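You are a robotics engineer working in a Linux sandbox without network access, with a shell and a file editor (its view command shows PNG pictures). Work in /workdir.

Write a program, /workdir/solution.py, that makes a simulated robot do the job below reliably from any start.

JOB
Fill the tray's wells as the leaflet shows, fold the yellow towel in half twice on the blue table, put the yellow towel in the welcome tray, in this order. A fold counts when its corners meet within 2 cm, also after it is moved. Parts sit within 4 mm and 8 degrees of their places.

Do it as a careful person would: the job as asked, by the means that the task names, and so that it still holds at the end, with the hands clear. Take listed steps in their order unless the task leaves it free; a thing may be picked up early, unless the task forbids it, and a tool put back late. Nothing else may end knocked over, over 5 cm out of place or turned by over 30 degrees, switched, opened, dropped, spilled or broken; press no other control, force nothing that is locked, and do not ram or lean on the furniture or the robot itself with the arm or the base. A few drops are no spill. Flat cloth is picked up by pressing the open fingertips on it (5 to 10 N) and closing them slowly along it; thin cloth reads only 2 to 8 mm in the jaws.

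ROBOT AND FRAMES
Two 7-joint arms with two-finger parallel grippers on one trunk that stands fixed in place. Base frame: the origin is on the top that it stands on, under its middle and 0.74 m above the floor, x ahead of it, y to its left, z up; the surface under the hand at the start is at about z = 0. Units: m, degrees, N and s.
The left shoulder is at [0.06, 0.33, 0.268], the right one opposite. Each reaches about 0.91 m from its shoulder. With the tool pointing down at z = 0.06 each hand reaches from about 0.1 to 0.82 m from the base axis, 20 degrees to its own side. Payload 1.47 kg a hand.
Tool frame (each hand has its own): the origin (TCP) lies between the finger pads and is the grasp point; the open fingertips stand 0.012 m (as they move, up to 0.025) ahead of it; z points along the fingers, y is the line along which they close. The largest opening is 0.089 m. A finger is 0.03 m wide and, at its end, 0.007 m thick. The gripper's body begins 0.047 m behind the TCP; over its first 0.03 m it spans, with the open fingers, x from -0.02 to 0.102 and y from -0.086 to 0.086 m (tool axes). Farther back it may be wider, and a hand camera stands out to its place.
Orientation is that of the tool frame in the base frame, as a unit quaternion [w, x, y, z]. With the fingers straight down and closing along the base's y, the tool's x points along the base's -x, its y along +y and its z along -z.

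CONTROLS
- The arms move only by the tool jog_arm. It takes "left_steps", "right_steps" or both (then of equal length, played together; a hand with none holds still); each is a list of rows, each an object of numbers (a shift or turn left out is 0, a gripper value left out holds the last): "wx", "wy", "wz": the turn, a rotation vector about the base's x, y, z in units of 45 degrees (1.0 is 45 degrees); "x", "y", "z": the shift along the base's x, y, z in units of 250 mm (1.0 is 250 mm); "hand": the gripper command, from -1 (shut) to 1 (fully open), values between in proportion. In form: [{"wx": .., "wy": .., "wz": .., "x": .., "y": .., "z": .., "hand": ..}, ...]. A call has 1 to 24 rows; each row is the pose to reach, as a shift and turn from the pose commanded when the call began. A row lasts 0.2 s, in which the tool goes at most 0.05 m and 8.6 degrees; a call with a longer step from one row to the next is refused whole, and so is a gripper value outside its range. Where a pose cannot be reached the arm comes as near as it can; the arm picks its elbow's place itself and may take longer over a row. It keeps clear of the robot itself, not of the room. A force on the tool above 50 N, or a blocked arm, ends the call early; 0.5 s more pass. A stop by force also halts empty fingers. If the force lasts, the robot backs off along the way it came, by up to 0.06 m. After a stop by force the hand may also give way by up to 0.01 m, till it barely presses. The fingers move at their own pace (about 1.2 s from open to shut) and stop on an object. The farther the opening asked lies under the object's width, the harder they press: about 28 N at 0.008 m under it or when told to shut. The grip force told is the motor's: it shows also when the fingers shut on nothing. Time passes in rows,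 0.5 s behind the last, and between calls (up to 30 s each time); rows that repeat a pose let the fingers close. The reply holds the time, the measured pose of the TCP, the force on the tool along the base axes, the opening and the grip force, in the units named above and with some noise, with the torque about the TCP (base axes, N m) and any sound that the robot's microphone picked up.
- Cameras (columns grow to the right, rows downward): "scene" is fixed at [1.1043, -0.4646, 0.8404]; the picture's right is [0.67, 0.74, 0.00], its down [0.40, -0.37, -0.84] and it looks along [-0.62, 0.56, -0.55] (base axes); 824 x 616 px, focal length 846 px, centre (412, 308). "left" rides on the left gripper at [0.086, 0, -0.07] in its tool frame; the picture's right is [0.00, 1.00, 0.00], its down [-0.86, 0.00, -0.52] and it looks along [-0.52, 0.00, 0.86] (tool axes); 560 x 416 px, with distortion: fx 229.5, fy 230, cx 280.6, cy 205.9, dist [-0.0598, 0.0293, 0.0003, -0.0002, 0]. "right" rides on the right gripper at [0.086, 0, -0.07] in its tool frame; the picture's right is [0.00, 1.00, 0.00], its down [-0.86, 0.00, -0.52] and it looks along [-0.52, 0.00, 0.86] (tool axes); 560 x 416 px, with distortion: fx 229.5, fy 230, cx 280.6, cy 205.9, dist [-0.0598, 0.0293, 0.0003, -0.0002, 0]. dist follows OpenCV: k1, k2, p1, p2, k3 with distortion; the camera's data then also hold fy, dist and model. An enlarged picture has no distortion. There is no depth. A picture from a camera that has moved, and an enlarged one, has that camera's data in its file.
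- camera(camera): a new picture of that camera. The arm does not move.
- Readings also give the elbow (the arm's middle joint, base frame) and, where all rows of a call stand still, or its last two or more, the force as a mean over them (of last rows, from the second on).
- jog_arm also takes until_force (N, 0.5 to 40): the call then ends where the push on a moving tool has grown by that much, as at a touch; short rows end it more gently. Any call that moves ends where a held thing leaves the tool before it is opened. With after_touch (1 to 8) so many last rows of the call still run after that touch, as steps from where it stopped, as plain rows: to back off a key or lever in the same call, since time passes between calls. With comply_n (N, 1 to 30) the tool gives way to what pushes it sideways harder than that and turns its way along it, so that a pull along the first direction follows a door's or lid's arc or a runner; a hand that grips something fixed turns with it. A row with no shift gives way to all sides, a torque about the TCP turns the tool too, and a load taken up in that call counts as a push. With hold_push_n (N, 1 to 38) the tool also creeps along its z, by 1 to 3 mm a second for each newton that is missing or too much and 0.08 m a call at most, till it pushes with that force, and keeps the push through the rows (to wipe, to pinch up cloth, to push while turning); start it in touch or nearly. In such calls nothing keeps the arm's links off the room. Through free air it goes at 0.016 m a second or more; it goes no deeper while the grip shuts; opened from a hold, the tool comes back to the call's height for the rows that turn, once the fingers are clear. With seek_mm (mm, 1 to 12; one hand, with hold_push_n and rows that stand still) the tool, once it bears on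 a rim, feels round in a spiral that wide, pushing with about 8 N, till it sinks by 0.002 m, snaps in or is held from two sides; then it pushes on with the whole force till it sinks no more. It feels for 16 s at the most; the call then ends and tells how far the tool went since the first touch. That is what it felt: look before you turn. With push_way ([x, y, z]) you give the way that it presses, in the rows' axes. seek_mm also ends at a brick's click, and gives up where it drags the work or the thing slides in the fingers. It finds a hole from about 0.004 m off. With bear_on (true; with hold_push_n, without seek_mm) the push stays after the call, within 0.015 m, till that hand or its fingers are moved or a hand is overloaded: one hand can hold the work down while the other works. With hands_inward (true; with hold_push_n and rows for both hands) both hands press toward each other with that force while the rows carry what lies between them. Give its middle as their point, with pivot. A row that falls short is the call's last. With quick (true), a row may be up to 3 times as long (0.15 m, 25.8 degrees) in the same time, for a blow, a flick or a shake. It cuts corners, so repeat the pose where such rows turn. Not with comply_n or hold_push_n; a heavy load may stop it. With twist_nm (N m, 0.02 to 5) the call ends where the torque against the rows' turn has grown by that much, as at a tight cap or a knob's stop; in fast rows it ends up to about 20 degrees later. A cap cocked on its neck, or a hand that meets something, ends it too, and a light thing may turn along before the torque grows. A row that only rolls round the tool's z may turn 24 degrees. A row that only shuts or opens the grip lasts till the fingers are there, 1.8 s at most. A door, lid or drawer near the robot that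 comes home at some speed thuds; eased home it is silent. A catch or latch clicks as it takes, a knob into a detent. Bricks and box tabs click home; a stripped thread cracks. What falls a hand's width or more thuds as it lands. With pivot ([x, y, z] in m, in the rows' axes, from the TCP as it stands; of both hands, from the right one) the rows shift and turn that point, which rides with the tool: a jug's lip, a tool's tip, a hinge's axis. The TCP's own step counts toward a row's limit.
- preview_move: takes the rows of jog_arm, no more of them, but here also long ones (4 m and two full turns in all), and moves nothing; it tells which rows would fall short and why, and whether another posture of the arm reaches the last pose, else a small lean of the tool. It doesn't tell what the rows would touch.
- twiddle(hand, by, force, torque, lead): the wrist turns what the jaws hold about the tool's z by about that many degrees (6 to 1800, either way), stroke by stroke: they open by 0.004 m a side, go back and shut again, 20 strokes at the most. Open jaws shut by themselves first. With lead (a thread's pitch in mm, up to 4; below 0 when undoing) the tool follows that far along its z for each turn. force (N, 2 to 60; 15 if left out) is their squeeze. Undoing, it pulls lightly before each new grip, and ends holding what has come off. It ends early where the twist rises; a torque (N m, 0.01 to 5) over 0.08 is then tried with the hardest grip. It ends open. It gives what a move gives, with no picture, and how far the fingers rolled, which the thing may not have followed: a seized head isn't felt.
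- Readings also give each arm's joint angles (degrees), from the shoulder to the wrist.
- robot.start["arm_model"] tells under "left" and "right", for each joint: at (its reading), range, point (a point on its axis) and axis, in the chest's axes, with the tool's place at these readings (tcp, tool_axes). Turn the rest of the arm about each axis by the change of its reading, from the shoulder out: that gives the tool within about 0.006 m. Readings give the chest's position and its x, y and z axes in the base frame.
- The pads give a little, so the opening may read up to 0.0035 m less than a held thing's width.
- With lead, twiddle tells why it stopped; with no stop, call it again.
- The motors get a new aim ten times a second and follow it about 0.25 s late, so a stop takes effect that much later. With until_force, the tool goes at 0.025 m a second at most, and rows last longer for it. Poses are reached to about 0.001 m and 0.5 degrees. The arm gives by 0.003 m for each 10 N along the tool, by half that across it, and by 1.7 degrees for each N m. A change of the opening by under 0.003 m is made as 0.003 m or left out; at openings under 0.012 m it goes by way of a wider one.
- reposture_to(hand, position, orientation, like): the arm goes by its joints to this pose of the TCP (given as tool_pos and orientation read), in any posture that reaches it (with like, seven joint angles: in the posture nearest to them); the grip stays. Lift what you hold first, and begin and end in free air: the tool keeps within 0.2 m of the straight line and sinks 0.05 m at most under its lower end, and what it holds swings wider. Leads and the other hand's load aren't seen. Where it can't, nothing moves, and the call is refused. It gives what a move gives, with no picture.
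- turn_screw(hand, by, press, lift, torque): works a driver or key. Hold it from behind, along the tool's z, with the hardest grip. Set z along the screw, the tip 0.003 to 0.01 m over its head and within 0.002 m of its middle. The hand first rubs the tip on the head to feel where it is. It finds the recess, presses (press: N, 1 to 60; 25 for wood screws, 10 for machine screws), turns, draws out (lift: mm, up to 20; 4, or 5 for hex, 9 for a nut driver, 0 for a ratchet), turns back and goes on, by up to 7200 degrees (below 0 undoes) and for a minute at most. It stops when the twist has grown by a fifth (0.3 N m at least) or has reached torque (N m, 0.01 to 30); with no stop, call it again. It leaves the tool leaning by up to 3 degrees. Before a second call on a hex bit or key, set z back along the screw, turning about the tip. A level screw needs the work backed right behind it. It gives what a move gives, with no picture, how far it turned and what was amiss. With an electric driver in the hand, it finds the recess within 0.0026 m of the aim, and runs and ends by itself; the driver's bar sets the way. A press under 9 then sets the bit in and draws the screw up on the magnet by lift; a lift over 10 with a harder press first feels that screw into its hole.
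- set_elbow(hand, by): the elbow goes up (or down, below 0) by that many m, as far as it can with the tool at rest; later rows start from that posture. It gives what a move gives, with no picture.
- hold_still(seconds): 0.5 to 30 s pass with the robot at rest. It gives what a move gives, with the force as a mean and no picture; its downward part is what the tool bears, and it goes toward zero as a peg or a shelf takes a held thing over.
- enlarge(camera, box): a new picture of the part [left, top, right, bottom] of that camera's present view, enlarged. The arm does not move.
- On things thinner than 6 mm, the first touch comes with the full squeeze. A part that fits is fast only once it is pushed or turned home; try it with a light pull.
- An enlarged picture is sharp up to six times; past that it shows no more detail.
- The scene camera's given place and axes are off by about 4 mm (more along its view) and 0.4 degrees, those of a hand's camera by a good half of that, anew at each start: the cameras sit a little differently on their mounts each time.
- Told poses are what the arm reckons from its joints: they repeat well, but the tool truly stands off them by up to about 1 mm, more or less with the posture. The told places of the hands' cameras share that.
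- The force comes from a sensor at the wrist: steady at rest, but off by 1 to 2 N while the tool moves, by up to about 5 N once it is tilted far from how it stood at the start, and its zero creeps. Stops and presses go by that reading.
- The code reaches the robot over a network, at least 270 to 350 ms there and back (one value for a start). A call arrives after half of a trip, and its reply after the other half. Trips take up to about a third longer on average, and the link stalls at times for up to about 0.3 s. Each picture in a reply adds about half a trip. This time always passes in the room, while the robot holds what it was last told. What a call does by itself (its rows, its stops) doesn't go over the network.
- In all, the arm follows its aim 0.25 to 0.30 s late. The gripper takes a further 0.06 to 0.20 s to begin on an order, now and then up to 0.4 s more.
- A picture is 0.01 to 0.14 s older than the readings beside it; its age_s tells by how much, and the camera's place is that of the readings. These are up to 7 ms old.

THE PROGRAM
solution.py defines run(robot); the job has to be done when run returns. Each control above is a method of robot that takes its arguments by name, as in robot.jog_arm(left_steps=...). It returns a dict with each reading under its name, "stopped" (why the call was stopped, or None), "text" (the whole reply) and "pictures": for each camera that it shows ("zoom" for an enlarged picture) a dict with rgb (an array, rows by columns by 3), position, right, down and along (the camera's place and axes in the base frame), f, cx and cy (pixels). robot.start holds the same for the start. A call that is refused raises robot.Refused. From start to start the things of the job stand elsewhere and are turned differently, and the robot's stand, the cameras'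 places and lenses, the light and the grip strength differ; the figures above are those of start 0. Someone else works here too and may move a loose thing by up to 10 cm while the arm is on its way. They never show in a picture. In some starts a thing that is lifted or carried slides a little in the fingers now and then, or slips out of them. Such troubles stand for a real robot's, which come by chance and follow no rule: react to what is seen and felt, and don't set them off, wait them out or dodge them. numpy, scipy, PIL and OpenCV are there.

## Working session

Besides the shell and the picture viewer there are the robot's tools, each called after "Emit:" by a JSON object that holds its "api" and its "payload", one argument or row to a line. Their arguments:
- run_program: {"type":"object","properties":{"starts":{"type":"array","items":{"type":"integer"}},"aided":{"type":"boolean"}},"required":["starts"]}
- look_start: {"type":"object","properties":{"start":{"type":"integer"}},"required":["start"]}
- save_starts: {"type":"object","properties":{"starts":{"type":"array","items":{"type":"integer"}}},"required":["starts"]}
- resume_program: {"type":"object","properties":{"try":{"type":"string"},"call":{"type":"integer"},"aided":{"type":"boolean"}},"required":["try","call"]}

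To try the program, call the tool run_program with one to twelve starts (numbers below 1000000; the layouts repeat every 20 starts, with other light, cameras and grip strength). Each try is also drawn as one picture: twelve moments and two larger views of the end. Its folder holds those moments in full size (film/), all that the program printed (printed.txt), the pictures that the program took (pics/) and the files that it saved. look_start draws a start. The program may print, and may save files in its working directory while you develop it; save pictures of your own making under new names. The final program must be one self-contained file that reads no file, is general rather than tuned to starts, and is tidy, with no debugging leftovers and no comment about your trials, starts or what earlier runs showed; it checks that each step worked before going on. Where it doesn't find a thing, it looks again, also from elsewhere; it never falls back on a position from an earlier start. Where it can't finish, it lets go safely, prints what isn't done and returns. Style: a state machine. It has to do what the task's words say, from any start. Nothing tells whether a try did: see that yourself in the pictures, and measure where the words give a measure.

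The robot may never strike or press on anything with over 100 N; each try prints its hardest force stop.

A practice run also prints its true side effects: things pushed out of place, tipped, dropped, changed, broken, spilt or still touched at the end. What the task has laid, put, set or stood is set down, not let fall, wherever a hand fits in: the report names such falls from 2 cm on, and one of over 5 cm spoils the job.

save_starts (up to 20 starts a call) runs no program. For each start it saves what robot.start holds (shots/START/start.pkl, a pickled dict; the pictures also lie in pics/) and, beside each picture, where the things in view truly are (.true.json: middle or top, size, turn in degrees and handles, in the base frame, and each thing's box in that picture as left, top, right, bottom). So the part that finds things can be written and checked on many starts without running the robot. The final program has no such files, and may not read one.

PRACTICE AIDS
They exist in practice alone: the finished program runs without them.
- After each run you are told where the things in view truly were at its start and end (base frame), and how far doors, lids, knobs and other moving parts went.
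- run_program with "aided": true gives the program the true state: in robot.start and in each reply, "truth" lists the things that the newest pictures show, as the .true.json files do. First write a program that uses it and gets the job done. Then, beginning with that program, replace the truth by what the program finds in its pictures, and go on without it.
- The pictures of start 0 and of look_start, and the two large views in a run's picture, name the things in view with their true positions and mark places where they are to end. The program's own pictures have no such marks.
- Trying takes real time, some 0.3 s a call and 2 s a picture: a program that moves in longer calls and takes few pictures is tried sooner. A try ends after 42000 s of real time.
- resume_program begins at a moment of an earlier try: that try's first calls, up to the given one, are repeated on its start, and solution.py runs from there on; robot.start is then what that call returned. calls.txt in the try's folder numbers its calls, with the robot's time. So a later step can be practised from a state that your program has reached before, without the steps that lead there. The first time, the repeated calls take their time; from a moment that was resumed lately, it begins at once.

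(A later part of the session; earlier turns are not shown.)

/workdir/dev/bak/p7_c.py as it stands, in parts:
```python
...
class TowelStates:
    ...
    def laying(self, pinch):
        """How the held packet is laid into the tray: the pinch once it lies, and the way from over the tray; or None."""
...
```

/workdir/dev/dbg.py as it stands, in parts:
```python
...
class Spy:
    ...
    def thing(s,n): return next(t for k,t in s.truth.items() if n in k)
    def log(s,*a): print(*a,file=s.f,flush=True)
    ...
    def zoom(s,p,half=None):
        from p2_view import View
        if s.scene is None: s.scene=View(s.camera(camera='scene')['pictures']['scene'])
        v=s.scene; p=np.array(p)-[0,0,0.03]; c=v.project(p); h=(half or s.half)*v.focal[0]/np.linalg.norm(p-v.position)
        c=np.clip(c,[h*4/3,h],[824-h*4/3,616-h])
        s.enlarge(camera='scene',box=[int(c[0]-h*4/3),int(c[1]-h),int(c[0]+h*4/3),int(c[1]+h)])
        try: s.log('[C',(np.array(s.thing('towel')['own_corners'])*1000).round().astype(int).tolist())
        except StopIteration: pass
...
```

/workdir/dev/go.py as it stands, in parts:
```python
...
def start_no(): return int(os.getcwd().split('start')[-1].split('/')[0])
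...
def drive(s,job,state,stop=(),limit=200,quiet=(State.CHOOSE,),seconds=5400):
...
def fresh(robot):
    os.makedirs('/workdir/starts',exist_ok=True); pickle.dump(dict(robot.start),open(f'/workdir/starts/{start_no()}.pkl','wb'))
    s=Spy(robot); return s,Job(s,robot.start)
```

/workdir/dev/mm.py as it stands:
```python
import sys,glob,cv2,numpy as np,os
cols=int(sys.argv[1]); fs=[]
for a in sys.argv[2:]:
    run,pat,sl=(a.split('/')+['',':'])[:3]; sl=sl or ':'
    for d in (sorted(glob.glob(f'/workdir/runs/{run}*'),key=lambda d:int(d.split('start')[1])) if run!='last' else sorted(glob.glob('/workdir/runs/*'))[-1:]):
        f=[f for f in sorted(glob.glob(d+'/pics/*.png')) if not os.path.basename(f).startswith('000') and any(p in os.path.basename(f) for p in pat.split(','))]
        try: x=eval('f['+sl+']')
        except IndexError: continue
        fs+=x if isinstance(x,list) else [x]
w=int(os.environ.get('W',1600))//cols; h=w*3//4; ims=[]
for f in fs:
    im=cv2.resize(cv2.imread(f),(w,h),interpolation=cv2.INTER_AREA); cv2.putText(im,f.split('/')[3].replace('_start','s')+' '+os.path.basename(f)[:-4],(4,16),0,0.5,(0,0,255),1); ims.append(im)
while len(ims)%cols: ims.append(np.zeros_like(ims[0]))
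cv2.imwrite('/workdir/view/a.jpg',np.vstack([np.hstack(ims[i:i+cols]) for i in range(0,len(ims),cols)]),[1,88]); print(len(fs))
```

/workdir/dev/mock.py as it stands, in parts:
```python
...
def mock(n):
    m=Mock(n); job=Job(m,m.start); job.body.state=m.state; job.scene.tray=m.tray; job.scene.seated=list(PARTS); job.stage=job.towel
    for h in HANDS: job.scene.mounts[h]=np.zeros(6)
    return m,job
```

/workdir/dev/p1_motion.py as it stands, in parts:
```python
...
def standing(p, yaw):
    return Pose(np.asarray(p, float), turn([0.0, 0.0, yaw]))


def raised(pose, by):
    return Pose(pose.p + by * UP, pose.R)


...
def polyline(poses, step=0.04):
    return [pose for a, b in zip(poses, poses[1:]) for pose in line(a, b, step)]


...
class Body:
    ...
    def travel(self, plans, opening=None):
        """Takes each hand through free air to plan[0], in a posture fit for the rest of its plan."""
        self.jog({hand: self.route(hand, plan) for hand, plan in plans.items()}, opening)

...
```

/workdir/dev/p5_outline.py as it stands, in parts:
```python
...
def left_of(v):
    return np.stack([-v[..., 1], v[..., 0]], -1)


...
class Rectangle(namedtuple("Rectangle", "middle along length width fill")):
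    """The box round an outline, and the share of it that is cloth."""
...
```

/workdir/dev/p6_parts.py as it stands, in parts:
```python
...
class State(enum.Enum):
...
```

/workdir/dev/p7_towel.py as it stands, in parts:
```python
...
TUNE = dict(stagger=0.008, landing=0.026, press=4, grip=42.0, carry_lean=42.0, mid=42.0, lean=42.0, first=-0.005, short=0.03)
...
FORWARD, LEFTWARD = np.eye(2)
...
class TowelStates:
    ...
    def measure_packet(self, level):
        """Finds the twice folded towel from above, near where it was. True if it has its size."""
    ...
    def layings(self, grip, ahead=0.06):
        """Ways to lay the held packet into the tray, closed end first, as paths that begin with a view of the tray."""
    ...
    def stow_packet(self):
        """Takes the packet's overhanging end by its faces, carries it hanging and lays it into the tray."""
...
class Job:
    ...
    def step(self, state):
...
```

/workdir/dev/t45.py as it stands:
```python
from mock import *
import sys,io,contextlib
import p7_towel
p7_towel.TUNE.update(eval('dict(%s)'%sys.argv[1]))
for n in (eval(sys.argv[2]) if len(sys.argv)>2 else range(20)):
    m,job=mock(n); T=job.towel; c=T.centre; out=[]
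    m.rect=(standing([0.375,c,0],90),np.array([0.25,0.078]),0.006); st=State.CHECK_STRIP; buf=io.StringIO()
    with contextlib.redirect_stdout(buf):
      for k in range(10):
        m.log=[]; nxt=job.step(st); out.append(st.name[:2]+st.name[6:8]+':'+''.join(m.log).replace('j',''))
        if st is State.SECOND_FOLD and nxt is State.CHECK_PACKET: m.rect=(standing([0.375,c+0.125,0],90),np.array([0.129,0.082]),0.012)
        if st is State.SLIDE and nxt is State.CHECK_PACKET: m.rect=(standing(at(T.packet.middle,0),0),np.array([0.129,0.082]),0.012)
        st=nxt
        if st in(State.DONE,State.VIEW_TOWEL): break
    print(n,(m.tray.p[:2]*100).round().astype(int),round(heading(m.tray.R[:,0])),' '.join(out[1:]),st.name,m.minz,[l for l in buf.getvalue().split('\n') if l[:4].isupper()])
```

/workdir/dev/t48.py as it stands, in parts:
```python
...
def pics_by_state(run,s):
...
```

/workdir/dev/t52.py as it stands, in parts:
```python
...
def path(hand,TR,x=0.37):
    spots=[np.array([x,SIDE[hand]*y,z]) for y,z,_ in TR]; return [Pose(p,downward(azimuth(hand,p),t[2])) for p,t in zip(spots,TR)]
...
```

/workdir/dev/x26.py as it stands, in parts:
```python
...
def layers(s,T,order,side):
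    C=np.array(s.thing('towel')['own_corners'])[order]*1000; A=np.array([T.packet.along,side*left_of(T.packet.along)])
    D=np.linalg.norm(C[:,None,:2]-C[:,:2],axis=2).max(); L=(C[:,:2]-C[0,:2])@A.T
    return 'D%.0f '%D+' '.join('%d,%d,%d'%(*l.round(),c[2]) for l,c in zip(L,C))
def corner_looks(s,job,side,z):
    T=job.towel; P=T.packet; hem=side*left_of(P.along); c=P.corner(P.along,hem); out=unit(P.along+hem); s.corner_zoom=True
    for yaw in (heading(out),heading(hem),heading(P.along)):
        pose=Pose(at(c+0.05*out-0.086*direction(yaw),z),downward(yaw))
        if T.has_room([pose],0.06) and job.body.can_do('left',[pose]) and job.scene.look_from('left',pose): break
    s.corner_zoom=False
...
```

```bash
cd /workdir/dev; cat > x28.py <<'EOF'
from go import *
from x26 import layers,corner_looks
V=dict(A=dict(grip=42,carry_lean=42,mid=42,lean=42,first=-0.005),B=dict(grip=42,carry_lean=28,mid=30,lean=35,first=0.0),C=dict(grip=28,carry_lean=30,mid=30,lean=35,first=0.0))
def table_stow(T):
    real,cls=T.scene.tray,type(T); centre=cls.centre; c=T.centre; seated=T.scene.seated; layings=T.layings
    cls.centre=property(lambda s:c); T.scene.tray=standing([0.33-BED_MIDDLE,c+0.1,0],0); T.scene.seated=[]
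    T.layings=lambda grip,ahead=0.06:[p for p in layings(grip,ahead) if p[-1].p[1]<p[1].p[1]]
    T.come_over_tray=lambda grip,laying:(T.body.travel({'left':[laying[0]]+polyline(laying)}),[raised(p,-0.006) for p in laying[1:]])[1]
    try: return T.stow_packet()
    finally: cls.centre=centre; T.scene.tray=real; T.scene.seated=seated; del T.layings,T.come_over_tray
def run(robot):
    n=start_no(); s,job=fresh(robot); T=job.towel
    drive(s,job,State.SURVEY,stop=(State.SLIDE,),seconds=5400)
    if T.packet is None: return
    side=-np.sign(T.packet.along[1]); corner_looks(s,job,side,0.115)
    order=np.argsort(np.array(s.thing('towel')['own_corners'])[:,2]); print('pre',s.n,layers(s,T,order,side))
    close=T.cloth.close_on_end; grips=[]
    def closing(g):
        F=np.linalg.norm(s.last['left_ft_force']); close(g); grips.append('F%.0f o%.1f'%(F,s.last['left_opening']*1000))
    T.cloth.close_on_end=closing
    try:
        for k in range(4):
            name='ABC'[(n+k)%3]; p7_towel.TUNE.update(V[name]); state=State.SLIDE; s.corner_zoom=False
            for _ in range(6):
                s.log('#',state.name,s.n); state=job.step(state)
                if state not in(State.SLIDE,State.CHECK_PACKET): break
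            print(' slid',layers(s,T,order,side),state.name[:4])
            if state is not State.STOW: break
            last=k==3 or time.time()-s.t0>5400; s.log('#','STOW',s.n)
            nxt=T.stow_packet() if last else table_stow(T)
            if nxt is not State.CHECK_STOWED: print('stow >',nxt.name); break
            bed=T.packet.middle; s.log('#','CHECK_STOWED',s.n); ok=T.measure_packet(0.012+0.008*last); corner_looks(s,job,side,0.125)
            print(name,grips[-1],layers(s,T,order,side),'at %d,%d'%((T.packet.middle-bed)@T.packet.along*1000,(T.packet.middle-bed)@left_of(T.packet.along)*1000),round(time.time()-s.t0))
            s.zoom(at(bed,0.04),0.15)
            if last or not ok: break
    except Setback as e: print(e)
    except Exception: print(traceback.format_exc()[-600:])
EOF
cat > t58.py <<'EOF'
from mock import *
import x28,p7_towel,io,contextlib
for n in (7,11,13,14,16,17):
    m,job=mock(n); T=job.towel; c=T.centre; out=[]
    T.packet=Rectangle(np.array([0.375,c+0.125]),LEFTWARD,0.258,0.164,1.); m.rect=(standing([0.375,c+0.125,0],90),np.array([0.129,0.082]),0.012); st=State.CHECK_PACKET
    for name in 'ABC':
      p7_towel.TUNE.update(x28.V[name])
      with contextlib.redirect_stdout(io.StringIO()):
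        for k in range(6):
            nxt=job.step(st); out.append(st.name[:2])
            if st is State.SLIDE and nxt is State.CHECK_PACKET: m.rect=(standing(at(T.packet.middle,0),0),np.array([0.129,0.082]),0.012)
            st=nxt
            if st is State.STOW: break
        m.log=[]; out.append(x28.table_stow(T).name+''.join(m.log).replace('j','')); m.rect=(standing(at(T.packet.middle,0),90),np.array([0.129,0.082]),0.012); out.append(T.measure_packet(0.012)); st=State.SLIDE
    print(n,out,T.packet.middle,T.packet.along)
EOF
python3 t58.py 2>&1 | cut -c1-260; for v in "grip=42,carry_lean=28,mid=30,lean=35,first=0.0"; do python3 t45.py "$v" "[7,11,13,14,16,17]"; done
```

```text
7 ['CH', 'SL', 'CH', 'CHECK_STOWEDR', True, 'SL', 'CH', 'CHECK_STOWEDR', True, 'SL', 'CH', 'CHECK_STOWEDR', True] [0.33 0.1 ] [-0. -1.]
11 ['CH', 'SL', 'CH', 'CHECK_STOWEDR', True, 'SL', 'CH', 'CHECK_STOWEDR', True, 'SL', 'CH', 'CHECK_STOWEDR', True] [0.33 0.1 ] [-0. -1.]
13 ['CH', 'SL', 'CH', 'CHECK_STOWEDR', True, 'SL', 'CH', 'CHECK_STOWEDR', True, 'SL', 'CH', 'CHECK_STOWEDR', True] [0.33 0.1 ] [-0. -1.]
14 ['CH', 'SL', 'CH', 'CHECK_STOWED', True, 'SL', 'CH', 'CHECK_STOWEDR', True, 'SL', 'CH', 'CHECK_STOWEDR', True] [0.33 0.1 ] [-0. -1.]
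16 ['CH', 'SL', 'CH', 'CHECK_STOWEDR', True, 'SL', 'CH', 'CHECK_STOWEDR', True, 'SL', 'CH', 'CHECK_STOWEDR', True] [0.33 0.1 ] [-0. -1.]
17 ['CH', 'SL', 'CH', 'CHECK_STOWEDR', True, 'SL', 'CH', 'CHECK_STOWEDR', True, 'SL', 'CH', 'CHECK_STOWEDR', True] [0.33 0.1 ] [-0. -1.]
7 [26 71] -23 SE_F: CHPA: SL: CHPA: ST:RR CHST:RR DONE [0.38, 0.37, 0.26, 0.26] []
11 [28 67] 71 SE_F: CHPA: SL: CHPA: ST:R CHST: DONE [0.23] []
13 [27 70] 8 SE_F: CHPA: SL: CHPA: ST:RR CHST: DONE [0.23, 0.4] []
14 [29 63] 66 SE_F: CHPA: SL:R CHPA: ST:R CHST: DONE [0.2, 0.23] []
16 [24 66] -13 SE_F: CHPA: SL: CHPA: ST:RR CHST: DONE [0.38, 0.38] []
17 [24 61] 14 SE_F: CHPA: SL: CHPA: ST:RR CHST: DONE [0.37, 0.38] []
```

```bash
cd /workdir; cat > solution.py <<'EOF'
import sys
sys.path.insert(0,'/workdir/dev')
from x28 import run
EOF
python3 -c "import solution; print('ok')"
```

```text
ok
```

Emit:
{"api": "run_program", "payload": {
  "starts": [27,31,33,34,36,37],
  "aided": true
}}

```text
start 27: the program ran to its end; ended at 820 s after 421 calls; force stops 0; side effects: none; picture: runs/047_start27/film.png
truly, at the start (base frame, m): oak welcome tray middle [0.259, 0.708, 0.017], turned -23.0 degrees; blue tooth tumbler middle [0.122, -0.016, 0.043], turned -131.0 degrees; little shampoo bottle middle [0.467, 0.086, 0.039], turned 137.0 degrees; little gel bottle middle [0.47, -0.152, 0.043], turned -100.0 degrees; little lotion bottle middle [0.299, 0.036, 0.046], turned -69.0 degrees; wrapped rose soap middle [0.261, -0.236, 0.031], turned -153.0 degrees; yellow towel middle [0.303, 0.251, 0.022], its own corners [[0.211, 0.206, 0.009], [0.332, 0.335, 0.003], [0.331, 0.266, 0.062], [0.358, 0.098, 0.003]], 26% lying open; welcome tray top [0.294, 0.693, 0.006], turned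 -23.0 degrees
truly, at the end (base frame, m): oak welcome tray middle [0.259, 0.708, 0.017], turned -23.0 degrees; blue tooth tumbler middle [0.209, 0.856, 0.049], turned 159.0 degrees; little shampoo bottle middle [0.183, 0.793, 0.045], turned 40.0 degrees; little gel bottle middle [0.162, 0.745, 0.049], turned -160.0 degrees; little lotion bottle middle [0.143, 0.698, 0.052], turned -133.0 degrees; wrapped rose soap middle [0.12, 0.647, 0.037], turned 157.0 degrees; yellow towel middle [0.282, 0.682, 0.021], its own corners [[0.194, 0.607, 0.029], [0.176, 0.599, 0.01], [0.178, 0.603, 0.016], [0.179, 0.603, 0.021]], 24% lying open; blue table top [0.17, 0.3, 0.0], turned 90.0 degrees; welcome tray top [0.294, 0.693, 0.006], turned -23.0 degrees; welcome tray leaflet middle [-0.066, 0.626, 0.133], turned 90.0 degrees
sur tak:tuml sea tak:shal sea tak:gell sea tak:lotl sea tak:soal sea che
122 VOWE o0.26 >DRAW
140 VOWE o0.33 >DRAW
174 VOWE o0.44 >SPRE
190 VOWE o0.56 >SPRE
206 VOWE o0.79 >SPRE
221 VOWE o0.79 >FIRS
strip: 0.515 by 0.161, fill 0.94
251 CSTR strip 455,-245,3 453,254,4 451,258,10 458,-233,9 >SECO
packet: 0.257 by 0.169, fill 0.91
267 CPAC SPREAD 11 0,0,3 -2,5,9 3,1,12 -3,-6,31 >SLID
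end SLIDE call 267 t 526 real 3112
pre 271 D11 0,0,3 5,-2,9 1,3,12 -6,-3,31
packet: 0.263 by 0.166, fill 0.91
 slid D9 0,0,-2 4,-2,3 0,4,8 -5,-2,29 STOW
packet: 0.238 by 0.190, fill 0.90
packet: 0.241 by 0.183, fill 0.90
packet: 0.246 by 0.171, fill 0.91
A F1 o10.3 D9 0,0,3 3,-2,9 4,5,14 2,-4,25 at 22,-8 3555
packet: 0.237 by 0.165, fill 0.93
packet: 0.234 by 0.165, fill 0.94
 slid D8 0,0,-2 4,-1,3 5,5,9 2,-2,22 STOW
packet: 0.247 by 0.178, fill 0.91
B F1 o10.3 D11 0,0,3 3,-3,8 2,2,14 -2,-8,24 at 1,-9 4130
packet: 0.253 by 0.160, fill 0.94
 slid D11 0,0,1 3,-1,7 1,2,12 -3,-8,24 STOW
packet: 0.242 by 0.172, fill 0.93
C F1 o10.3 D17 0,0,4 -8,-1,10 -9,1,15 -14,-8,21 at 13,-7 4533
packet: 0.251 by 0.158, fill 0.93
 slid D13 0,0,-18 -2,0,5 -3,1,11 -10,-9,24 STOW
packet: 0.240 by 0.174, fill 0.89
A F1 o11.7 D20 0,0,10 -4,-1,16 -5,-2,21 -13,-15,29 at 23,-12 5606

start 31: the program ran to its end; ended at 729 s after 396 calls; force stops 0; side effects: none; picture: runs/047_start31/film.png
truly, at the start (base frame, m): oak welcome tray middle [0.277, 0.674, 0.017], turned 71.0 degrees; blue tooth tumbler middle [0.058, 0.103, 0.043], turned 22.0 degrees; little shampoo bottle middle [0.057, -0.23, 0.039], turned -120.0 degrees; little gel bottle middle [0.178, -0.194, 0.043], turned -112.0 degrees; little lotion bottle middle [0.467, 0.098, 0.046], turned 123.0 degrees; wrapped rose soap middle [0.138, 0.051, 0.031], turned -73.0 degrees; yellow towel middle [0.278, 0.285, 0.022], its own corners [[0.211, 0.203, 0.009], [0.272, 0.373, 0.003], [0.281, 0.31, 0.063], [0.389, 0.167, 0.003]], 26% lying open; welcome tray top [0.289, 0.71, 0.006], turned 71.0 degrees
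truly, at the end (base frame, m): oak welcome tray middle [0.277, 0.674, 0.017], turned 71.0 degrees; blue tooth tumbler middle [0.133, 0.614, 0.049], turned 81.0 degrees; little shampoo bottle middle [0.197, 0.593, 0.045], turned -118.0 degrees; little gel bottle middle [0.246, 0.575, 0.049], turned -62.0 degrees; little lotion bottle middle [0.295, 0.557, 0.052], turned 137.0 degrees; wrapped rose soap middle [0.346, 0.539, 0.037], turned 71.0 degrees; yellow towel middle [0.335, 0.092, 0.016], its own corners [[0.255, -0.006, 0.014], [0.245, 0.001, 0.007], [0.245, 0.013, 0.003], [0.259, -0.007, 0.022]], 25% lying open; blue table top [0.17, 0.3, 0.0], turned 90.0 degrees; welcome tray top [0.289, 0.71, 0.006], turned 71.0 degrees
sur sea tak:tuml sea tak:shar set tak:shal sea tak:gell sea tak:lotl sea tak:soal sea che
169 VOWE o0.26 >DRAW
187 VOWE o0.45 >DRAW
206 VOWE o0.41 >SPRE
221 VOWE o0.63 >SPRE
237 VOWE o0.91 >FIRS
strip: 0.514 by 0.161, fill 0.93
267 CSTR strip 457,-234,10 460,259,8 464,250,3 458,-249,3 >SECO
packet: 0.256 by 0.165, fill 0.96
283 CPAC SPREAD 9 0,0,3 -3,9,8 -5,5,14 -5,1,26 >SLID
end SLIDE call 283 t 524 real 2503
pre 287 D9 0,0,3 9,-3,8 5,-5,14 1,-5,26
packet: 0.264 by 0.161, fill 0.90
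 slid D9 0,0,-1 8,-2,2 4,-4,9 2,-3,23 STOW
packet: 0.238 by 0.186, fill 0.92
packet: 0.242 by 0.180, fill 0.91
B F1 o10.4 D5 0,0,3 3,-4,8 2,-5,14 -2,-4,25 at 11,-17 3030
packet: 0.248 by 0.161, fill 0.91
 slid D7 0,0,0 4,-4,4 2,-6,10 -1,-7,22 STOW
packet: 0.248 by 0.187, fill 0.87
packet: 0.251 by 0.180, fill 0.87
C F1 o10.8 D13 0,0,3 6,-2,7 7,-11,14 4,-11,25 at 13,0 3447
packet: 0.256 by 0.166, fill 0.88
 slid D15 0,0,3 6,-3,7 8,-13,14 6,-14,26 STOW
packet: 0.251 by 0.192, fill 0.81
packet: 0.254 by 0.190, fill 0.80
packet: 0.249 by 0.178, fill 0.83
A F1 o10.8 D24 0,0,3 12,0,7 19,-10,14 20,-14,22 at 0,0 3819

start 33: the program ran to its end; ended at 609 s after 322 calls; force stops 0; side effects: none; picture: runs/047_start33/film.png
truly, at the start (base frame, m): oak welcome tray middle [0.267, 0.703, 0.017], turned 8.0 degrees; blue tooth tumbler middle [0.44, -0.139, 0.043], turned -30.0 degrees; little shampoo bottle middle [0.325, -0.061, 0.039], turned 120.0 degrees; little gel bottle middle [0.428, 0.031, 0.043], turned 80.0 degrees; little lotion bottle middle [0.353, -0.204, 0.046], turned -16.0 degrees; wrapped rose soap middle [0.476, 0.057, 0.031], turned 74.0 degrees; yellow towel middle [0.368, 0.191, 0.023], its own corners [[0.289, 0.127, 0.009], [0.384, 0.276, 0.003], [0.38, 0.21, 0.065], [0.447, 0.05, 0.003]], 25% lying open; welcome tray top [0.305, 0.709, 0.006], turned 8.0 degrees
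truly, at the end (base frame, m): oak welcome tray middle [0.267, 0.704, 0.017], turned 8.0 degrees; blue tooth tumbler middle [0.148, 0.803, 0.049], turned -60.0 degrees; little shampoo bottle middle [0.158, 0.737, 0.045], turned 93.0 degrees; little gel bottle middle [0.165, 0.684, 0.049], turned 20.0 degrees; little lotion bottle middle [0.172, 0.634, 0.052], turned -32.0 degrees; wrapped rose soap middle [0.179, 0.58, 0.037], turned 9.0 degrees; yellow towel middle [0.337, 0.096, 0.015], its own corners [[0.256, 0.001, 0.023], [0.25, 0.012, 0.003], [0.248, 0.005, 0.009], [0.251, 0.004, 0.014]], 26% lying open; blue table top [0.17, 0.3, 0.0], turned 90.0 degrees; welcome tray top [0.305, 0.709, 0.006], turned 8.0 degrees
sur tak:tuml sea tak:shal sea tak:gell sea tak:lotl sea tak:soal sea che
110 VOWE o0.25 >DRAW
128 VOWE o0.43 >DRAW
147 VOWE o0.51 >SPRE
162 VOWE o0.64 >DRAW
180 VOWE o0.40 >SPRE
195 VOWE o0.73 >FIRS
strip: 0.508 by 0.165, fill 0.93
226 CSTR strip 457,-254,3 462,244,5 459,248,11 457,-244,9 >SECO
packet: 0.256 by 0.175, fill 0.90
242 CPAC SPREAD 14 0,0,4 -2,5,9 -4,0,15 -2,-9,29 >SLID
end SLIDE call 242 t 461 real 2591
pre 246 D14 0,0,4 5,-2,9 0,-4,15 -9,-2,29
packet: 0.268 by 0.165, fill 0.91
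 slid D13 0,0,-2 5,-1,3 -1,-1,10 -8,0,27 STOW
packet: 0.246 by 0.187, fill 0.87
packet: 0.249 by 0.182, fill 0.88
A F1 o10.4 D13 0,0,3 13,-2,8 11,-1,14 6,-1,21 at 14,-18 3155
packet: 0.247 by 0.172, fill 0.89
 slid D13 0,0,3 13,-2,9 11,-1,15 7,-2,20 STOW
packet: 0.252 by 0.191, fill 0.81
packet: 0.255 by 0.187, fill 0.82
packet: 0.252 by 0.176, fill 0.83
B F1 o10.4 D13 0,0,3 7,2,9 8,-1,14 11,-6,23 at 0,0 3614

start 34: the program ran to its end; ended at 583 s after 321 calls; force stops 0; side effects: none; picture: runs/047_start34/film.png
truly, at the start (base frame, m): oak welcome tray middle [0.29, 0.633, 0.017], turned 66.0 degrees; blue tooth tumbler middle [0.177, -0.103, 0.043], turned 90.0 degrees; little shampoo bottle middle [0.229, -0.011, 0.039], turned -170.0 degrees; little gel bottle middle [0.094, -0.015, 0.043], turned 9.0 degrees; little lotion bottle middle [0.334, -0.135, 0.046], turned 171.0 degrees; wrapped rose soap middle [0.445, -0.028, 0.031], turned -55.0 degrees; yellow towel middle [0.285, 0.247, 0.022], its own corners [[0.215, 0.169, 0.009], [0.28, 0.336, 0.003], [0.279, 0.276, 0.068], [0.397, 0.128, 0.003]], 26% lying open; welcome tray top [0.306, 0.668, 0.006], turned 66.0 degrees
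truly, at the end (base frame, m): oak welcome tray middle [0.29, 0.633, 0.017], turned 66.0 degrees; blue tooth tumbler middle [0.142, 0.586, 0.049], turned 141.0 degrees; little shampoo bottle middle [0.204, 0.558, 0.045], turned -124.0 degrees; little gel bottle middle [0.252, 0.536, 0.049], turned -7.0 degrees; little lotion bottle middle [0.298, 0.516, 0.052], turned -146.0 degrees; wrapped rose soap middle [0.347, 0.493, 0.037], turned -114.0 degrees; yellow towel middle [0.326, 0.084, 0.015], its own corners [[0.25, -0.006, 0.006], [0.255, -0.021, 0.004], [0.297, -0.059, 0.015], [0.254, -0.014, 0.023]], 25% lying open; blue table top [0.17, 0.3, 0.0], turned 90.0 degrees; welcome tray top [0.306, 0.668, 0.006], turned 66.0 degrees
sur tak:tuml sea tak:shal sea tak:gell sea tak:lotl sea tak:soal sea che
131 VOWE o0.26 >DRAW
149 VOWE o0.38 >DRAW
168 VOWE o0.47 >SPRE
183 VOWE o0.49 >DRAW
201 VOWE o0.38 >SPRE
216 VOWE o0.54 >SPRE
232 VOWE o0.78 >FIRS
strip: 0.513 by 0.159, fill 0.95
263 CSTR strip 448,-216,9 454,260,8 459,252,4 456,-246,6 >SECO
packet: 0.256 by 0.168, fill 0.93
277 CPAC SPREAD 20 0,0,3 -4,7,7 3,-12,15 -3,-9,22 >SLID
end SLIDE call 277 t 503 real 2981
pre 281 D20 0,0,3 7,-4,7 -12,3,15 -9,-3,22
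packet: 0.270 by 0.163, fill 0.89
 slid D20 0,0,0 6,-3,3 -12,4,14 -10,-2,20 STOW
packet: 0.267 by 0.188, fill 0.80
packet: 0.266 by 0.185, fill 0.80
packet: 0.268 by 0.170, fill 0.82
B F1 o10.1 D71 0,0,15 -38,42,4 -53,47,6 -45,43,23 at 0,0 3435

start 36: the program ran to its end; ended at 726 s after 373 calls; force stops 0; side effects: none; picture: runs/047_start36/film.png
truly, at the start (base frame, m): oak welcome tray middle [0.244, 0.663, 0.017], turned -13.0 degrees; blue tooth tumbler middle [0.191, -0.031, 0.043], turned 49.0 degrees; little shampoo bottle middle [0.366, -0.19, 0.039], turned -7.0 degrees; little gel bottle middle [0.293, -0.228, 0.043], turned 1.0 degrees; little lotion bottle middle [0.428, 0.33, 0.046], turned 33.0 degrees; wrapped rose soap middle [0.201, -0.158, 0.031], turned 164.0 degrees; yellow towel middle [0.276, 0.247, 0.022], its own corners [[0.206, 0.172, 0.009], [0.276, 0.337, 0.003], [0.279, 0.273, 0.064], [0.379, 0.121, 0.003]], 26% lying open; blue table top [0.17, 0.3, 0.0], turned 90.0 degrees; welcome tray top [0.281, 0.655, 0.006], turned -13.0 degrees
truly, at the end (base frame, m): oak welcome tray middle [0.244, 0.663, 0.017], turned -13.0 degrees; blue tooth tumbler middle [0.167, 0.798, 0.049], turned 8.0 degrees; little shampoo bottle middle [0.153, 0.733, 0.045], turned -7.0 degrees; little gel bottle middle [0.142, 0.682, 0.049], turned -22.0 degrees; little lotion bottle middle [0.132, 0.631, 0.052], turned -49.0 degrees; wrapped rose soap middle [0.119, 0.579, 0.037], turned -13.0 degrees; yellow towel middle [0.333, 0.092, 0.015], its own corners [[0.263, -0.016, 0.012], [0.244, -0.003, 0.008], [0.243, 0.015, 0.004], [0.265, -0.012, 0.019]], 25% lying open; blue table top [0.17, 0.3, 0.0], turned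 90.0 degrees; welcome tray top [0.281, 0.655, 0.006], turned -13.0 degrees
sur tak:tuml sea tak:shal sea tak:gell sea tak:lotl sea tak:soal sea che
122 VOWE o0.26 >DRAW
140 VOWE o0.36 >DRAW
159 VOWE o0.43 >SPRE
174 VOWE o0.45 >DRAW
192 VOWE o0.53 >SPRE
207 VOWE o0.75 >SPRE
222 VOWE o0.79 >FIRS
strip: 0.512 by 0.162, fill 0.95
252 CSTR strip 453,-234,9 455,256,10 459,248,5 453,-251,3 >SECO
packet: 0.256 by 0.166, fill 0.95
266 CPAC SPREAD 9 0,0,4 -3,9,9 -7,3,15 -8,1,23 >SLID
end SLIDE call 266 t 515 real 2712
pre 270 D9 0,0,4 9,-3,9 3,-7,15 1,-8,23
packet: 0.261 by 0.162, fill 0.90
 slid D10 0,0,-3 9,-3,1 3,-6,10 1,-7,23 STOW
packet: 0.240 by 0.181, fill 0.86
A F1 o10.4 D9 0,0,3 6,-1,8 4,-5,14 3,-9,20 at 14,0 3181
packet: 0.248 by 0.166, fill 0.86
 slid D14 0,0,2 6,-2,6 6,-9,12 6,-13,19 STOW
packet: 0.240 by 0.178, fill 0.86
B F1 o10.4 D19 0,0,4 10,-1,8 13,-12,14 10,-16,20 at 17,-2 3615
packet: 0.246 by 0.168, fill 0.86
 slid D23 0,0,4 12,-1,8 16,-14,14 14,-18,20 STOW
packet: 0.252 by 0.187, fill 0.83
packet: 0.257 by 0.184, fill 0.83
packet: 0.250 by 0.175, fill 0.84
C F1 o10.4 D37 0,0,4 18,-1,8 31,-20,12 27,-22,19 at 0,0 4079

start 37: the program ran to its end; ended at 719 s after 364 calls; force stops 0; side effects: none; picture: runs/047_start37/film.png
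truly, at the start (base frame, m): oak welcome tray middle [0.237, 0.612, 0.017], turned 14.0 degrees; blue tooth tumbler middle [0.198, 0.092, 0.043], turned -134.0 degrees; little shampoo bottle middle [0.081, -0.111, 0.039], turned 133.0 degrees; little gel bottle middle [0.116, 0.08, 0.043], turned -37.0 degrees; little lotion bottle middle [0.111, -0.165, 0.046], turned 15.0 degrees; wrapped rose soap middle [0.452, -0.171, 0.031], turned -16.0 degrees; yellow towel middle [0.298, 0.215, 0.022], its own corners [[0.217, 0.152, 0.008], [0.317, 0.299, 0.003], [0.284, 0.246, 0.063], [0.374, 0.067, 0.003]], 25% lying open; welcome tray top [0.274, 0.621, 0.006], turned 14.0 degrees
truly, at the end (base frame, m): oak welcome tray middle [0.237, 0.612, 0.017], turned 14.0 degrees; little shampoo bottle middle [0.125, 0.634, 0.045], turned -99.0 degrees; little gel bottle middle [0.137, 0.582, 0.049], turned -41.0 degrees; little lotion bottle middle [0.15, 0.534, 0.052], turned -31.0 degrees; wrapped rose soap middle [0.164, 0.48, 0.037], turned 15.0 degrees; yellow towel middle [0.436, 0.168, 0.014], its own corners [[0.534, 0.087, 0.015], [0.529, 0.081, 0.01], [0.522, 0.082, 0.003], [0.536, 0.094, 0.02]], 24% lying open; blue table top [0.17, 0.3, 0.0], turned 90.0 degrees
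sur tak:tuml sea tak:shal sea tak:gell sea tak:lotl sea tak:soal sea che
120 VOWE o0.25 >DRAW
138 VOWE o0.43 >DRAW
157 VOWE o0.57 >SPRE
172 VOWE o0.62 >SPRE
189 VOWE o0.94 >FIRS
strip: 0.513 by 0.160, fill 0.94
219 CSTR strip 468,-226,9 457,263,14 460,255,5 464,-244,3 >SECO
packet: 0.261 by 0.163, fill 0.94
235 CPAC SPREAD 9 0,0,3 -3,8,10 -2,6,16 -4,-1,21 >SLID
end SLIDE call 235 t 467 real 2289
pre 239 D9 0,0,3 8,-3,10 6,-2,16 -1,-4,21
packet: 0.263 by 0.158, fill 0.91
 slid D9 0,0,1 8,-3,7 6,-1,13 -1,-2,19 STOW
packet: 0.240 by 0.180, fill 0.93
B F1 o10.1 D10 0,0,3 10,1,9 9,2,15 3,-3,21 at 11,-8 2769
packet: 0.249 by 0.163, fill 0.91
 slid D10 0,0,0 10,1,4 10,2,10 5,-3,17 STOW
packet: 0.241 by 0.187, fill 0.88
packet: 0.246 by 0.183, fill 0.88
packet: 0.241 by 0.171, fill 0.90
C F1 o10.4 D13 0,0,3 8,-2,10 10,-4,16 9,-9,22 at 16,2 3274
packet: 0.254 by 0.172, fill 0.86
 slid D14 0,0,3 9,-2,9 11,-3,15 11,-9,21 STOW
packet: 0.238 by 0.185, fill 0.86
packet: 0.242 by 0.183, fill 0.86
packet: 0.234 by 0.173, fill 0.88
A F1 o10.4 D18 0,0,3 7,2,11 12,-4,16 14,-11,21 at 12,7 3726
packet: 0.244 by 0.173, fill 0.84
packet: 0.243 by 0.170, fill 0.84
packet: 0.232 by 0.185, fill 0.83
 slid D18 0,0,3 7,1,10 12,-5,15 14,-12,20 VIEW
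```

```bash
cd /workdir; ls -la --time-style=full-iso runs/047_start27/log.txt; python3 - <<'EOF'
import glob,os,re
for d in sorted(glob.glob('runs/047*')):
    L=[l.split() for l in open(d+'/log.txt') if l.startswith('#')]
    print(d,' '.join(l[1][:8]+':'+l[2] for l in L[[l[1] for l in L].index('SECOND_FOLD'):]))
    print('   ',' '.join(os.path.basename(f)[:-4] for f in sorted(glob.glob(d+'/pics/*.png'))[-16:]))
EOF
cat dev/t48.py
```

```text
-rw-r--r-- 1 agent agent 46956 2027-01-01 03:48:23.295389689 +0000 runs/047_start27/log.txt
runs/047_start27 SECOND_F:251 CHECK_PA:264 SLIDE:271 CHECK_PA:278 STOW:281 CHECK_ST:294 SLIDE:311 CHECK_PA:318 SLIDE:321 CHECK_PA:328 STOW:331 CHECK_ST:343 SLIDE:352 CHECK_PA:359 STOW:362 CHECK_ST:375 SLIDE:384 CHECK_PA:391 STOW:394 CHECK_ST:409
    399_zoom 402_left 409_left 414_left 427_left 431_left 432_zoom 433_zoom 436_left 443_left 447_left 456_left 465_left 469_left 470_zoom 471_zoom
runs/047_start31 SECOND_F:267 CHECK_PA:280 SLIDE:287 CHECK_PA:294 STOW:297 CHECK_ST:309 SLIDE:321 CHECK_PA:330 STOW:333 CHECK_ST:346 SLIDE:358 CHECK_PA:365 STOW:368 CHECK_ST:380
    378_left 382_left 396_left 399_left 403_left 404_zoom 405_zoom 408_left 415_left 418_left 432_left 435_left 438_left 442_left 444_zoom 445_zoom
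runs/047_start33 SECOND_F:226 CHECK_PA:239 SLIDE:246 CHECK_PA:256 STOW:259 CHECK_ST:271 SLIDE:284 CHECK_PA:291 STOW:294 CHECK_ST:306
    305_left 320_left 323_left 326_left 327_zoom 328_scene 329_zoom 332_left 339_left 342_left 356_left 360_left 363_left 367_left 368_zoom 369_zoom
runs/047_start34 SECOND_F:263 CHECK_PA:274 SLIDE:281 CHECK_PA:288 STOW:291 CHECK_ST:304
    305_right 306_zoom 311_left 321_left 324_left 325_zoom 328_left 335_left 340_left 354_left 357_left 360_left 364_left 365_zoom 366_scene 367_zoom
runs/047_start36 SECOND_F:252 CHECK_PA:263 SLIDE:270 CHECK_PA:277 STOW:280 CHECK_ST:292 SLIDE:302 CHECK_PA:311 STOW:314 CHECK_ST:327 SLIDE:335 CHECK_PA:342 STOW:345 CHECK_ST:357
    352_left 359_left 364_left 376_left 380_left 381_zoom 382_zoom 385_left 392_left 395_left 409_left 412_left 415_left 420_left 421_zoom 422_zoom
runs/047_start37 SECOND_F:219 CHECK_PA:232 SLIDE:239 CHECK_PA:246 STOW:249 CHECK_ST:262 SLIDE:271 CHECK_PA:278 STOW:281 CHECK_ST:293 SLIDE:309 CHECK_PA:316 STOW:319 CHECK_ST:332 SLIDE:348 CHECK_PA:355
    352_left 353_zoom 354_zoom 357_left 365_left 369_left 383_left 386_left 389_left 393_left 394_zoom 395_zoom 398_left 406_left 409_left 412_left
from t44 import *
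from t31 import tray_of
def pics_by_state(run,s):
    d=f'/workdir/runs/{run}_start{s}'; fs=sorted([f for f in glob.glob(d+'/pics/*.png') if not os.path.basename(f).startswith('000')],key=lambda f:int(os.path.basename(f).split('_')[0])); k=-1; out=[]
    for l in open(d+'/log.txt'):
        w=l.split()
        if w[0]=='#': out.append((w[1],[]))
        if len(w)>2 and w[2] in('camera','enlarge') and 'REFUSED' not in l:
            k+=1
            if out and k<len(fs): out[-1][1].append(fs[k])
    return out
if __name__=='__main__':
  ims=[]
  for s in eval(sys.argv[2]):
    for st,fs in pics_by_state(sys.argv[1],s):
        if st=='FIRST_FOLD' and len(fs)>=4:
            fl,fr=fs[-2:]; C=np.array(thing(fr,'towel')['own_corners']); lo=C[np.argsort(C[:,2])[:2]]; lo=lo[np.argsort(-lo[:,1])]
            o=Outline([view_of(fl,mounts_for(s)),view_of(fr)],Grid((0.45,lo[:,1].mean()),(0.18,0.66),0.001),0.003)
            L,R=o.corner_near(lo[0,:2],0.07),o.corner_near(lo[1,:2],0.07); P=o.points[o.between(R,L)][4:-4]
            res=P[:,0]-np.polyval(np.polyfit(P[:,1],P[:,0],2),P[:,1])
            print(s,(lo*1000).round().astype(int).tolist(),(L.p*1000).round(),(R.p*1000).round(),round(L.quality,2),round(R.quality,2),'res %.1f'%(1000*np.abs(res).max()),'bend %.0f'%np.abs(o.bends[o.between(R,L)][12:-12]).max(),o.real[o.between(R,L)].mean().round(2), 'contrast',np.percentile(o.grid.read(o.contrast,P[10:-10,None]-np.array([[d,0] for d in np.arange(0.012,0.06,0.004)])),[50,95]).round(1))
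```

```bash
cd /workdir; W=1680 python3 dev/mm.py 4 047_start27/zoom/[-1] 047_start31/zoom/[-1] 047_start33/zoom/-4:-3 047_start33/zoom/-3:-2 047_start33/zoom/-1: 047_start34/zoom/-3: 047_start36/zoom/-6: 047_start37/zoom/-6: >/dev/null 2>&1; python3 - <<'EOF'
import sys; sys.path.insert(0,'/workdir/dev')
from t48 import *
import cv2
ims=[]
for s in (27,31,33,34,36,37):
    k=0
    for st,fs in pics_by_state('047',s):
        if st=='CHECK_STOWED':
            k+=1; f=fs[-1]; im=cv2.resize(cv2.imread(f),(420,315),interpolation=cv2.INTER_AREA); cv2.putText(im,f'{s} #{k}',(4,20),0,0.7,(0,0,255),2); ims.append(im)
ims=ims[:16]
cv2.imwrite('/workdir/view/a.jpg',np.vstack([np.hstack(ims[i:i+4]) for i in range(0,len(ims),4)]),[1,88])
EOF
```

```text
(no output)
```

View /workdir/view/a.jpg

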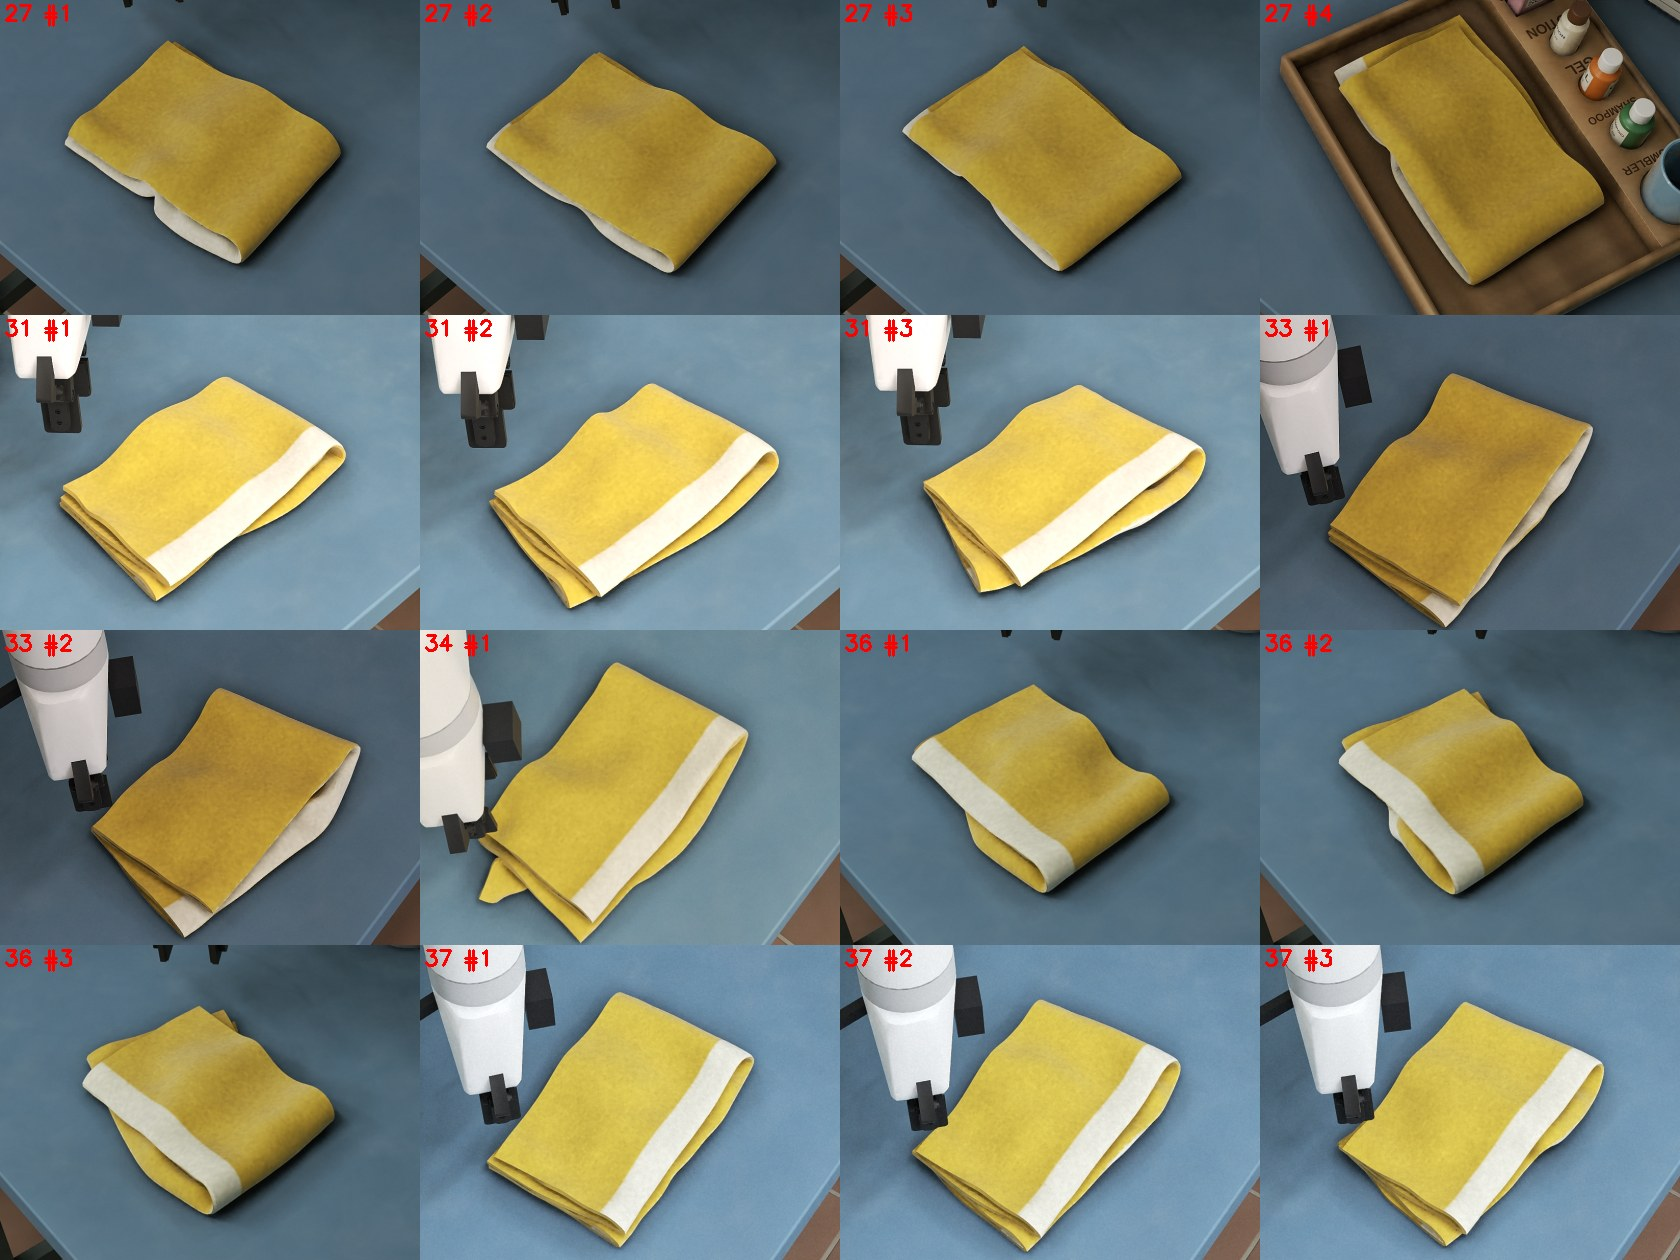

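```bash
cd /workdir; sed -n '/^# SLIDE 281/,$p' runs/047_start34/log.txt | cut -c1-170 | head -40; W=1680 python3 dev/mm.py 3 047_start34/_/[-12:] >/dev/null 2>&1; python3 - <<'EOF'
import cv2,numpy as np
ims=[cv2.resize(cv2.imread(f'/workdir/runs/047_start34/pics/{n}.png'),(560,416),interpolation=cv2.INTER_AREA) for n in '325_zoom 335_left 340_left 354_left 364_left 365_zoom'.split()]
cv2.imwrite('/workdir/view/a.jpg',np.vstack([np.hstack(ims[:3]),np.hstack(ims[3:])]),[1,90])
EOF
```

```text
# SLIDE 281
282 t=506/2994 preview_move {'left_steps': 24}  every row is in reach
283 t=510/3000 jog_arm {'left_steps': 7}  |l [0.3861, 0.146, 0.135] o=0.0848 F=[0.2, 0.2, 0.4] e=0.06
284 t=510/3002 camera {'camera': 'left'} 
285 t=512/3006 jog_arm {'left_steps': 3}  |l [0.3872, 0.1467, 0.0548] o=0.0848 F=[0.1, 0.0, 0.2] e=0.11
286 t=515/3023 jog_arm {'left_steps': 10, 'until_force': 3}  |l [0.3874, 0.1463, 0.0299] o=0.0848 F=[0.5, 0.2, 3.0] e=0.13 stopped in row 8 (left hand): the force on the 
287 t=520/3088 jog_arm {'left_steps': 20, 'hold_push_n': 4}  |l [0.4246, 0.1701, 0.0287] o=0.0853 F=[-0.8, -0.1, 3.8] e=0.15
288 t=521/3100 jog_arm {'left_steps': 3}  |l [0.4232, 0.1706, 0.1268] o=0.0848 F=[-0.1, 0.2, 0.0] e=0.09
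# CHECK_PACKET 288
289 t=521/3101 preview_move {'left_steps': 14}  every row is in reach
290 t=525/3107 jog_arm {'left_steps': 13}  |l [0.4559, 0.1707, 0.2302] o=0.0848 F=[0.1, 0.1, 0.2] e=0.11
291 t=525/3109 camera {'camera': 'left'} 
# STOW 291
292 t=529/3118 reposture_to {'hand': 'left'}  |l [0.4808, 0.2014, 0.2597] o=0.0848 F=[-0.1, 0.1, 0.8] e=0.17
293 t=529/3120 preview_move {'left_steps': 24}  every row is in reach
294 t=532/3127 jog_arm {'left_steps': 5}  |l [0.5366, 0.1848, 0.1013] o=0.0888 F=[-0.4, 0.2, 0.4] e=0.24
295 t=532/3130 camera {'camera': 'left'} 
296 t=536/3147 jog_arm {'left_steps': 12}  |l [0.508, 0.1849, 0.0424] o=0.0888 F=[-0.3, 0.3, 0.3] e=0.31
297 t=539/3171 jog_arm {'left_steps': 7}  |l [0.5208, 0.1846, 0.045] o=0.0128 F=[0.1, -0.1, 0.6] e=0.30
298 t=541/3201 jog_arm {'left_steps': 1}  |l [0.5214, 0.1842, 0.0446] o=0.0101 F=[-0.2, 0.1, 0.4] e=0.30
299 t=544/3240 jog_arm {'left_steps': 12}  |l [0.3646, 0.1844, 0.4006] o=0.0101 F=[0.0, 0.0, -0.3] e=0.01
300 t=544/3244 preview_move {'left_steps': 24}  every row is in reach
301 t=548/3280 jog_arm {'left_steps': 13}  |l [0.2321, 0.1006, 0.3995] o=0.0101 F=[0.4, 0.0, -0.5] e=0.04
302 t=552/3332 jog_arm {'left_steps': 17}  |l [0.3302, -0.0161, 0.0459] o=0.0101 F=[0.0, 0.5, 1.4] e=0.13
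303 t=554/3349 jog_arm {'left_steps': 1}  |l [0.3299, -0.0159, 0.0455] o=0.0399 F=[0.1, 0.1, 0.5] e=0.13
304 t=556/3362 jog_arm {'left_steps': 8}  |l [0.3298, -0.0429, 0.166] o=0.0399 F=[-0.1, -0.4, 0.4] e=0.12
# CHECK_STOWED 304
305 t=556/3363 preview_move {'left_steps': 24}  every row is in reach
306 t=562/3380 jog_arm {'left_steps': 24}  |l [0.3594, 0.0938, 0.2275] o=0.0399 F=[0.3, 0.0, 0.7] e=0.09
307 t=563/3383 jog_arm {'left_steps': 1}  |l [0.3596, 0.0996, 0.2296] o=0.0399 F=[-0.2, -0.2, 0.7] e=0.08
308 t=563/3385 camera {'camera': 'left'} 
309 t=563/3387 preview_move {'left_steps': 7}  every row is in reach
310 t=566/3392 jog_arm {'left_steps': 6}  |l [0.3534, 0.0796, 0.2303] o=0.0399 F=[0.0, 0.1, 0.6] e=0.09
311 t=566/3394 camera {'camera': 'left'} 
312 t=566/3396 preview_move {'left_steps': 19}  every row is in reach
313 t=572/3407 jog_arm {'left_steps': 18}  |l [0.3297, 0.1306, 0.2301] o=0.0399 F=[0.0, 0.1, 0.5] e=-0.01
314 t=572/3410 camera {'camera': 'left'} 
315 t=572/3412 preview_move {'left_steps': 24}  every row is in reach
316 t=578/3425 jog_arm {'left_steps': 24}  |l [0.2927, 0.0216, 0.1487] o=0.0399 F=[0.5, 0.2, 0.4] e=0.10
317 t=581/3431 jog_arm {'left_steps': 7}  |l [0.274, -0.0094, 0.1253] o=0.0399 F=[0.3, 0.4, 0.5] e=0.10
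```

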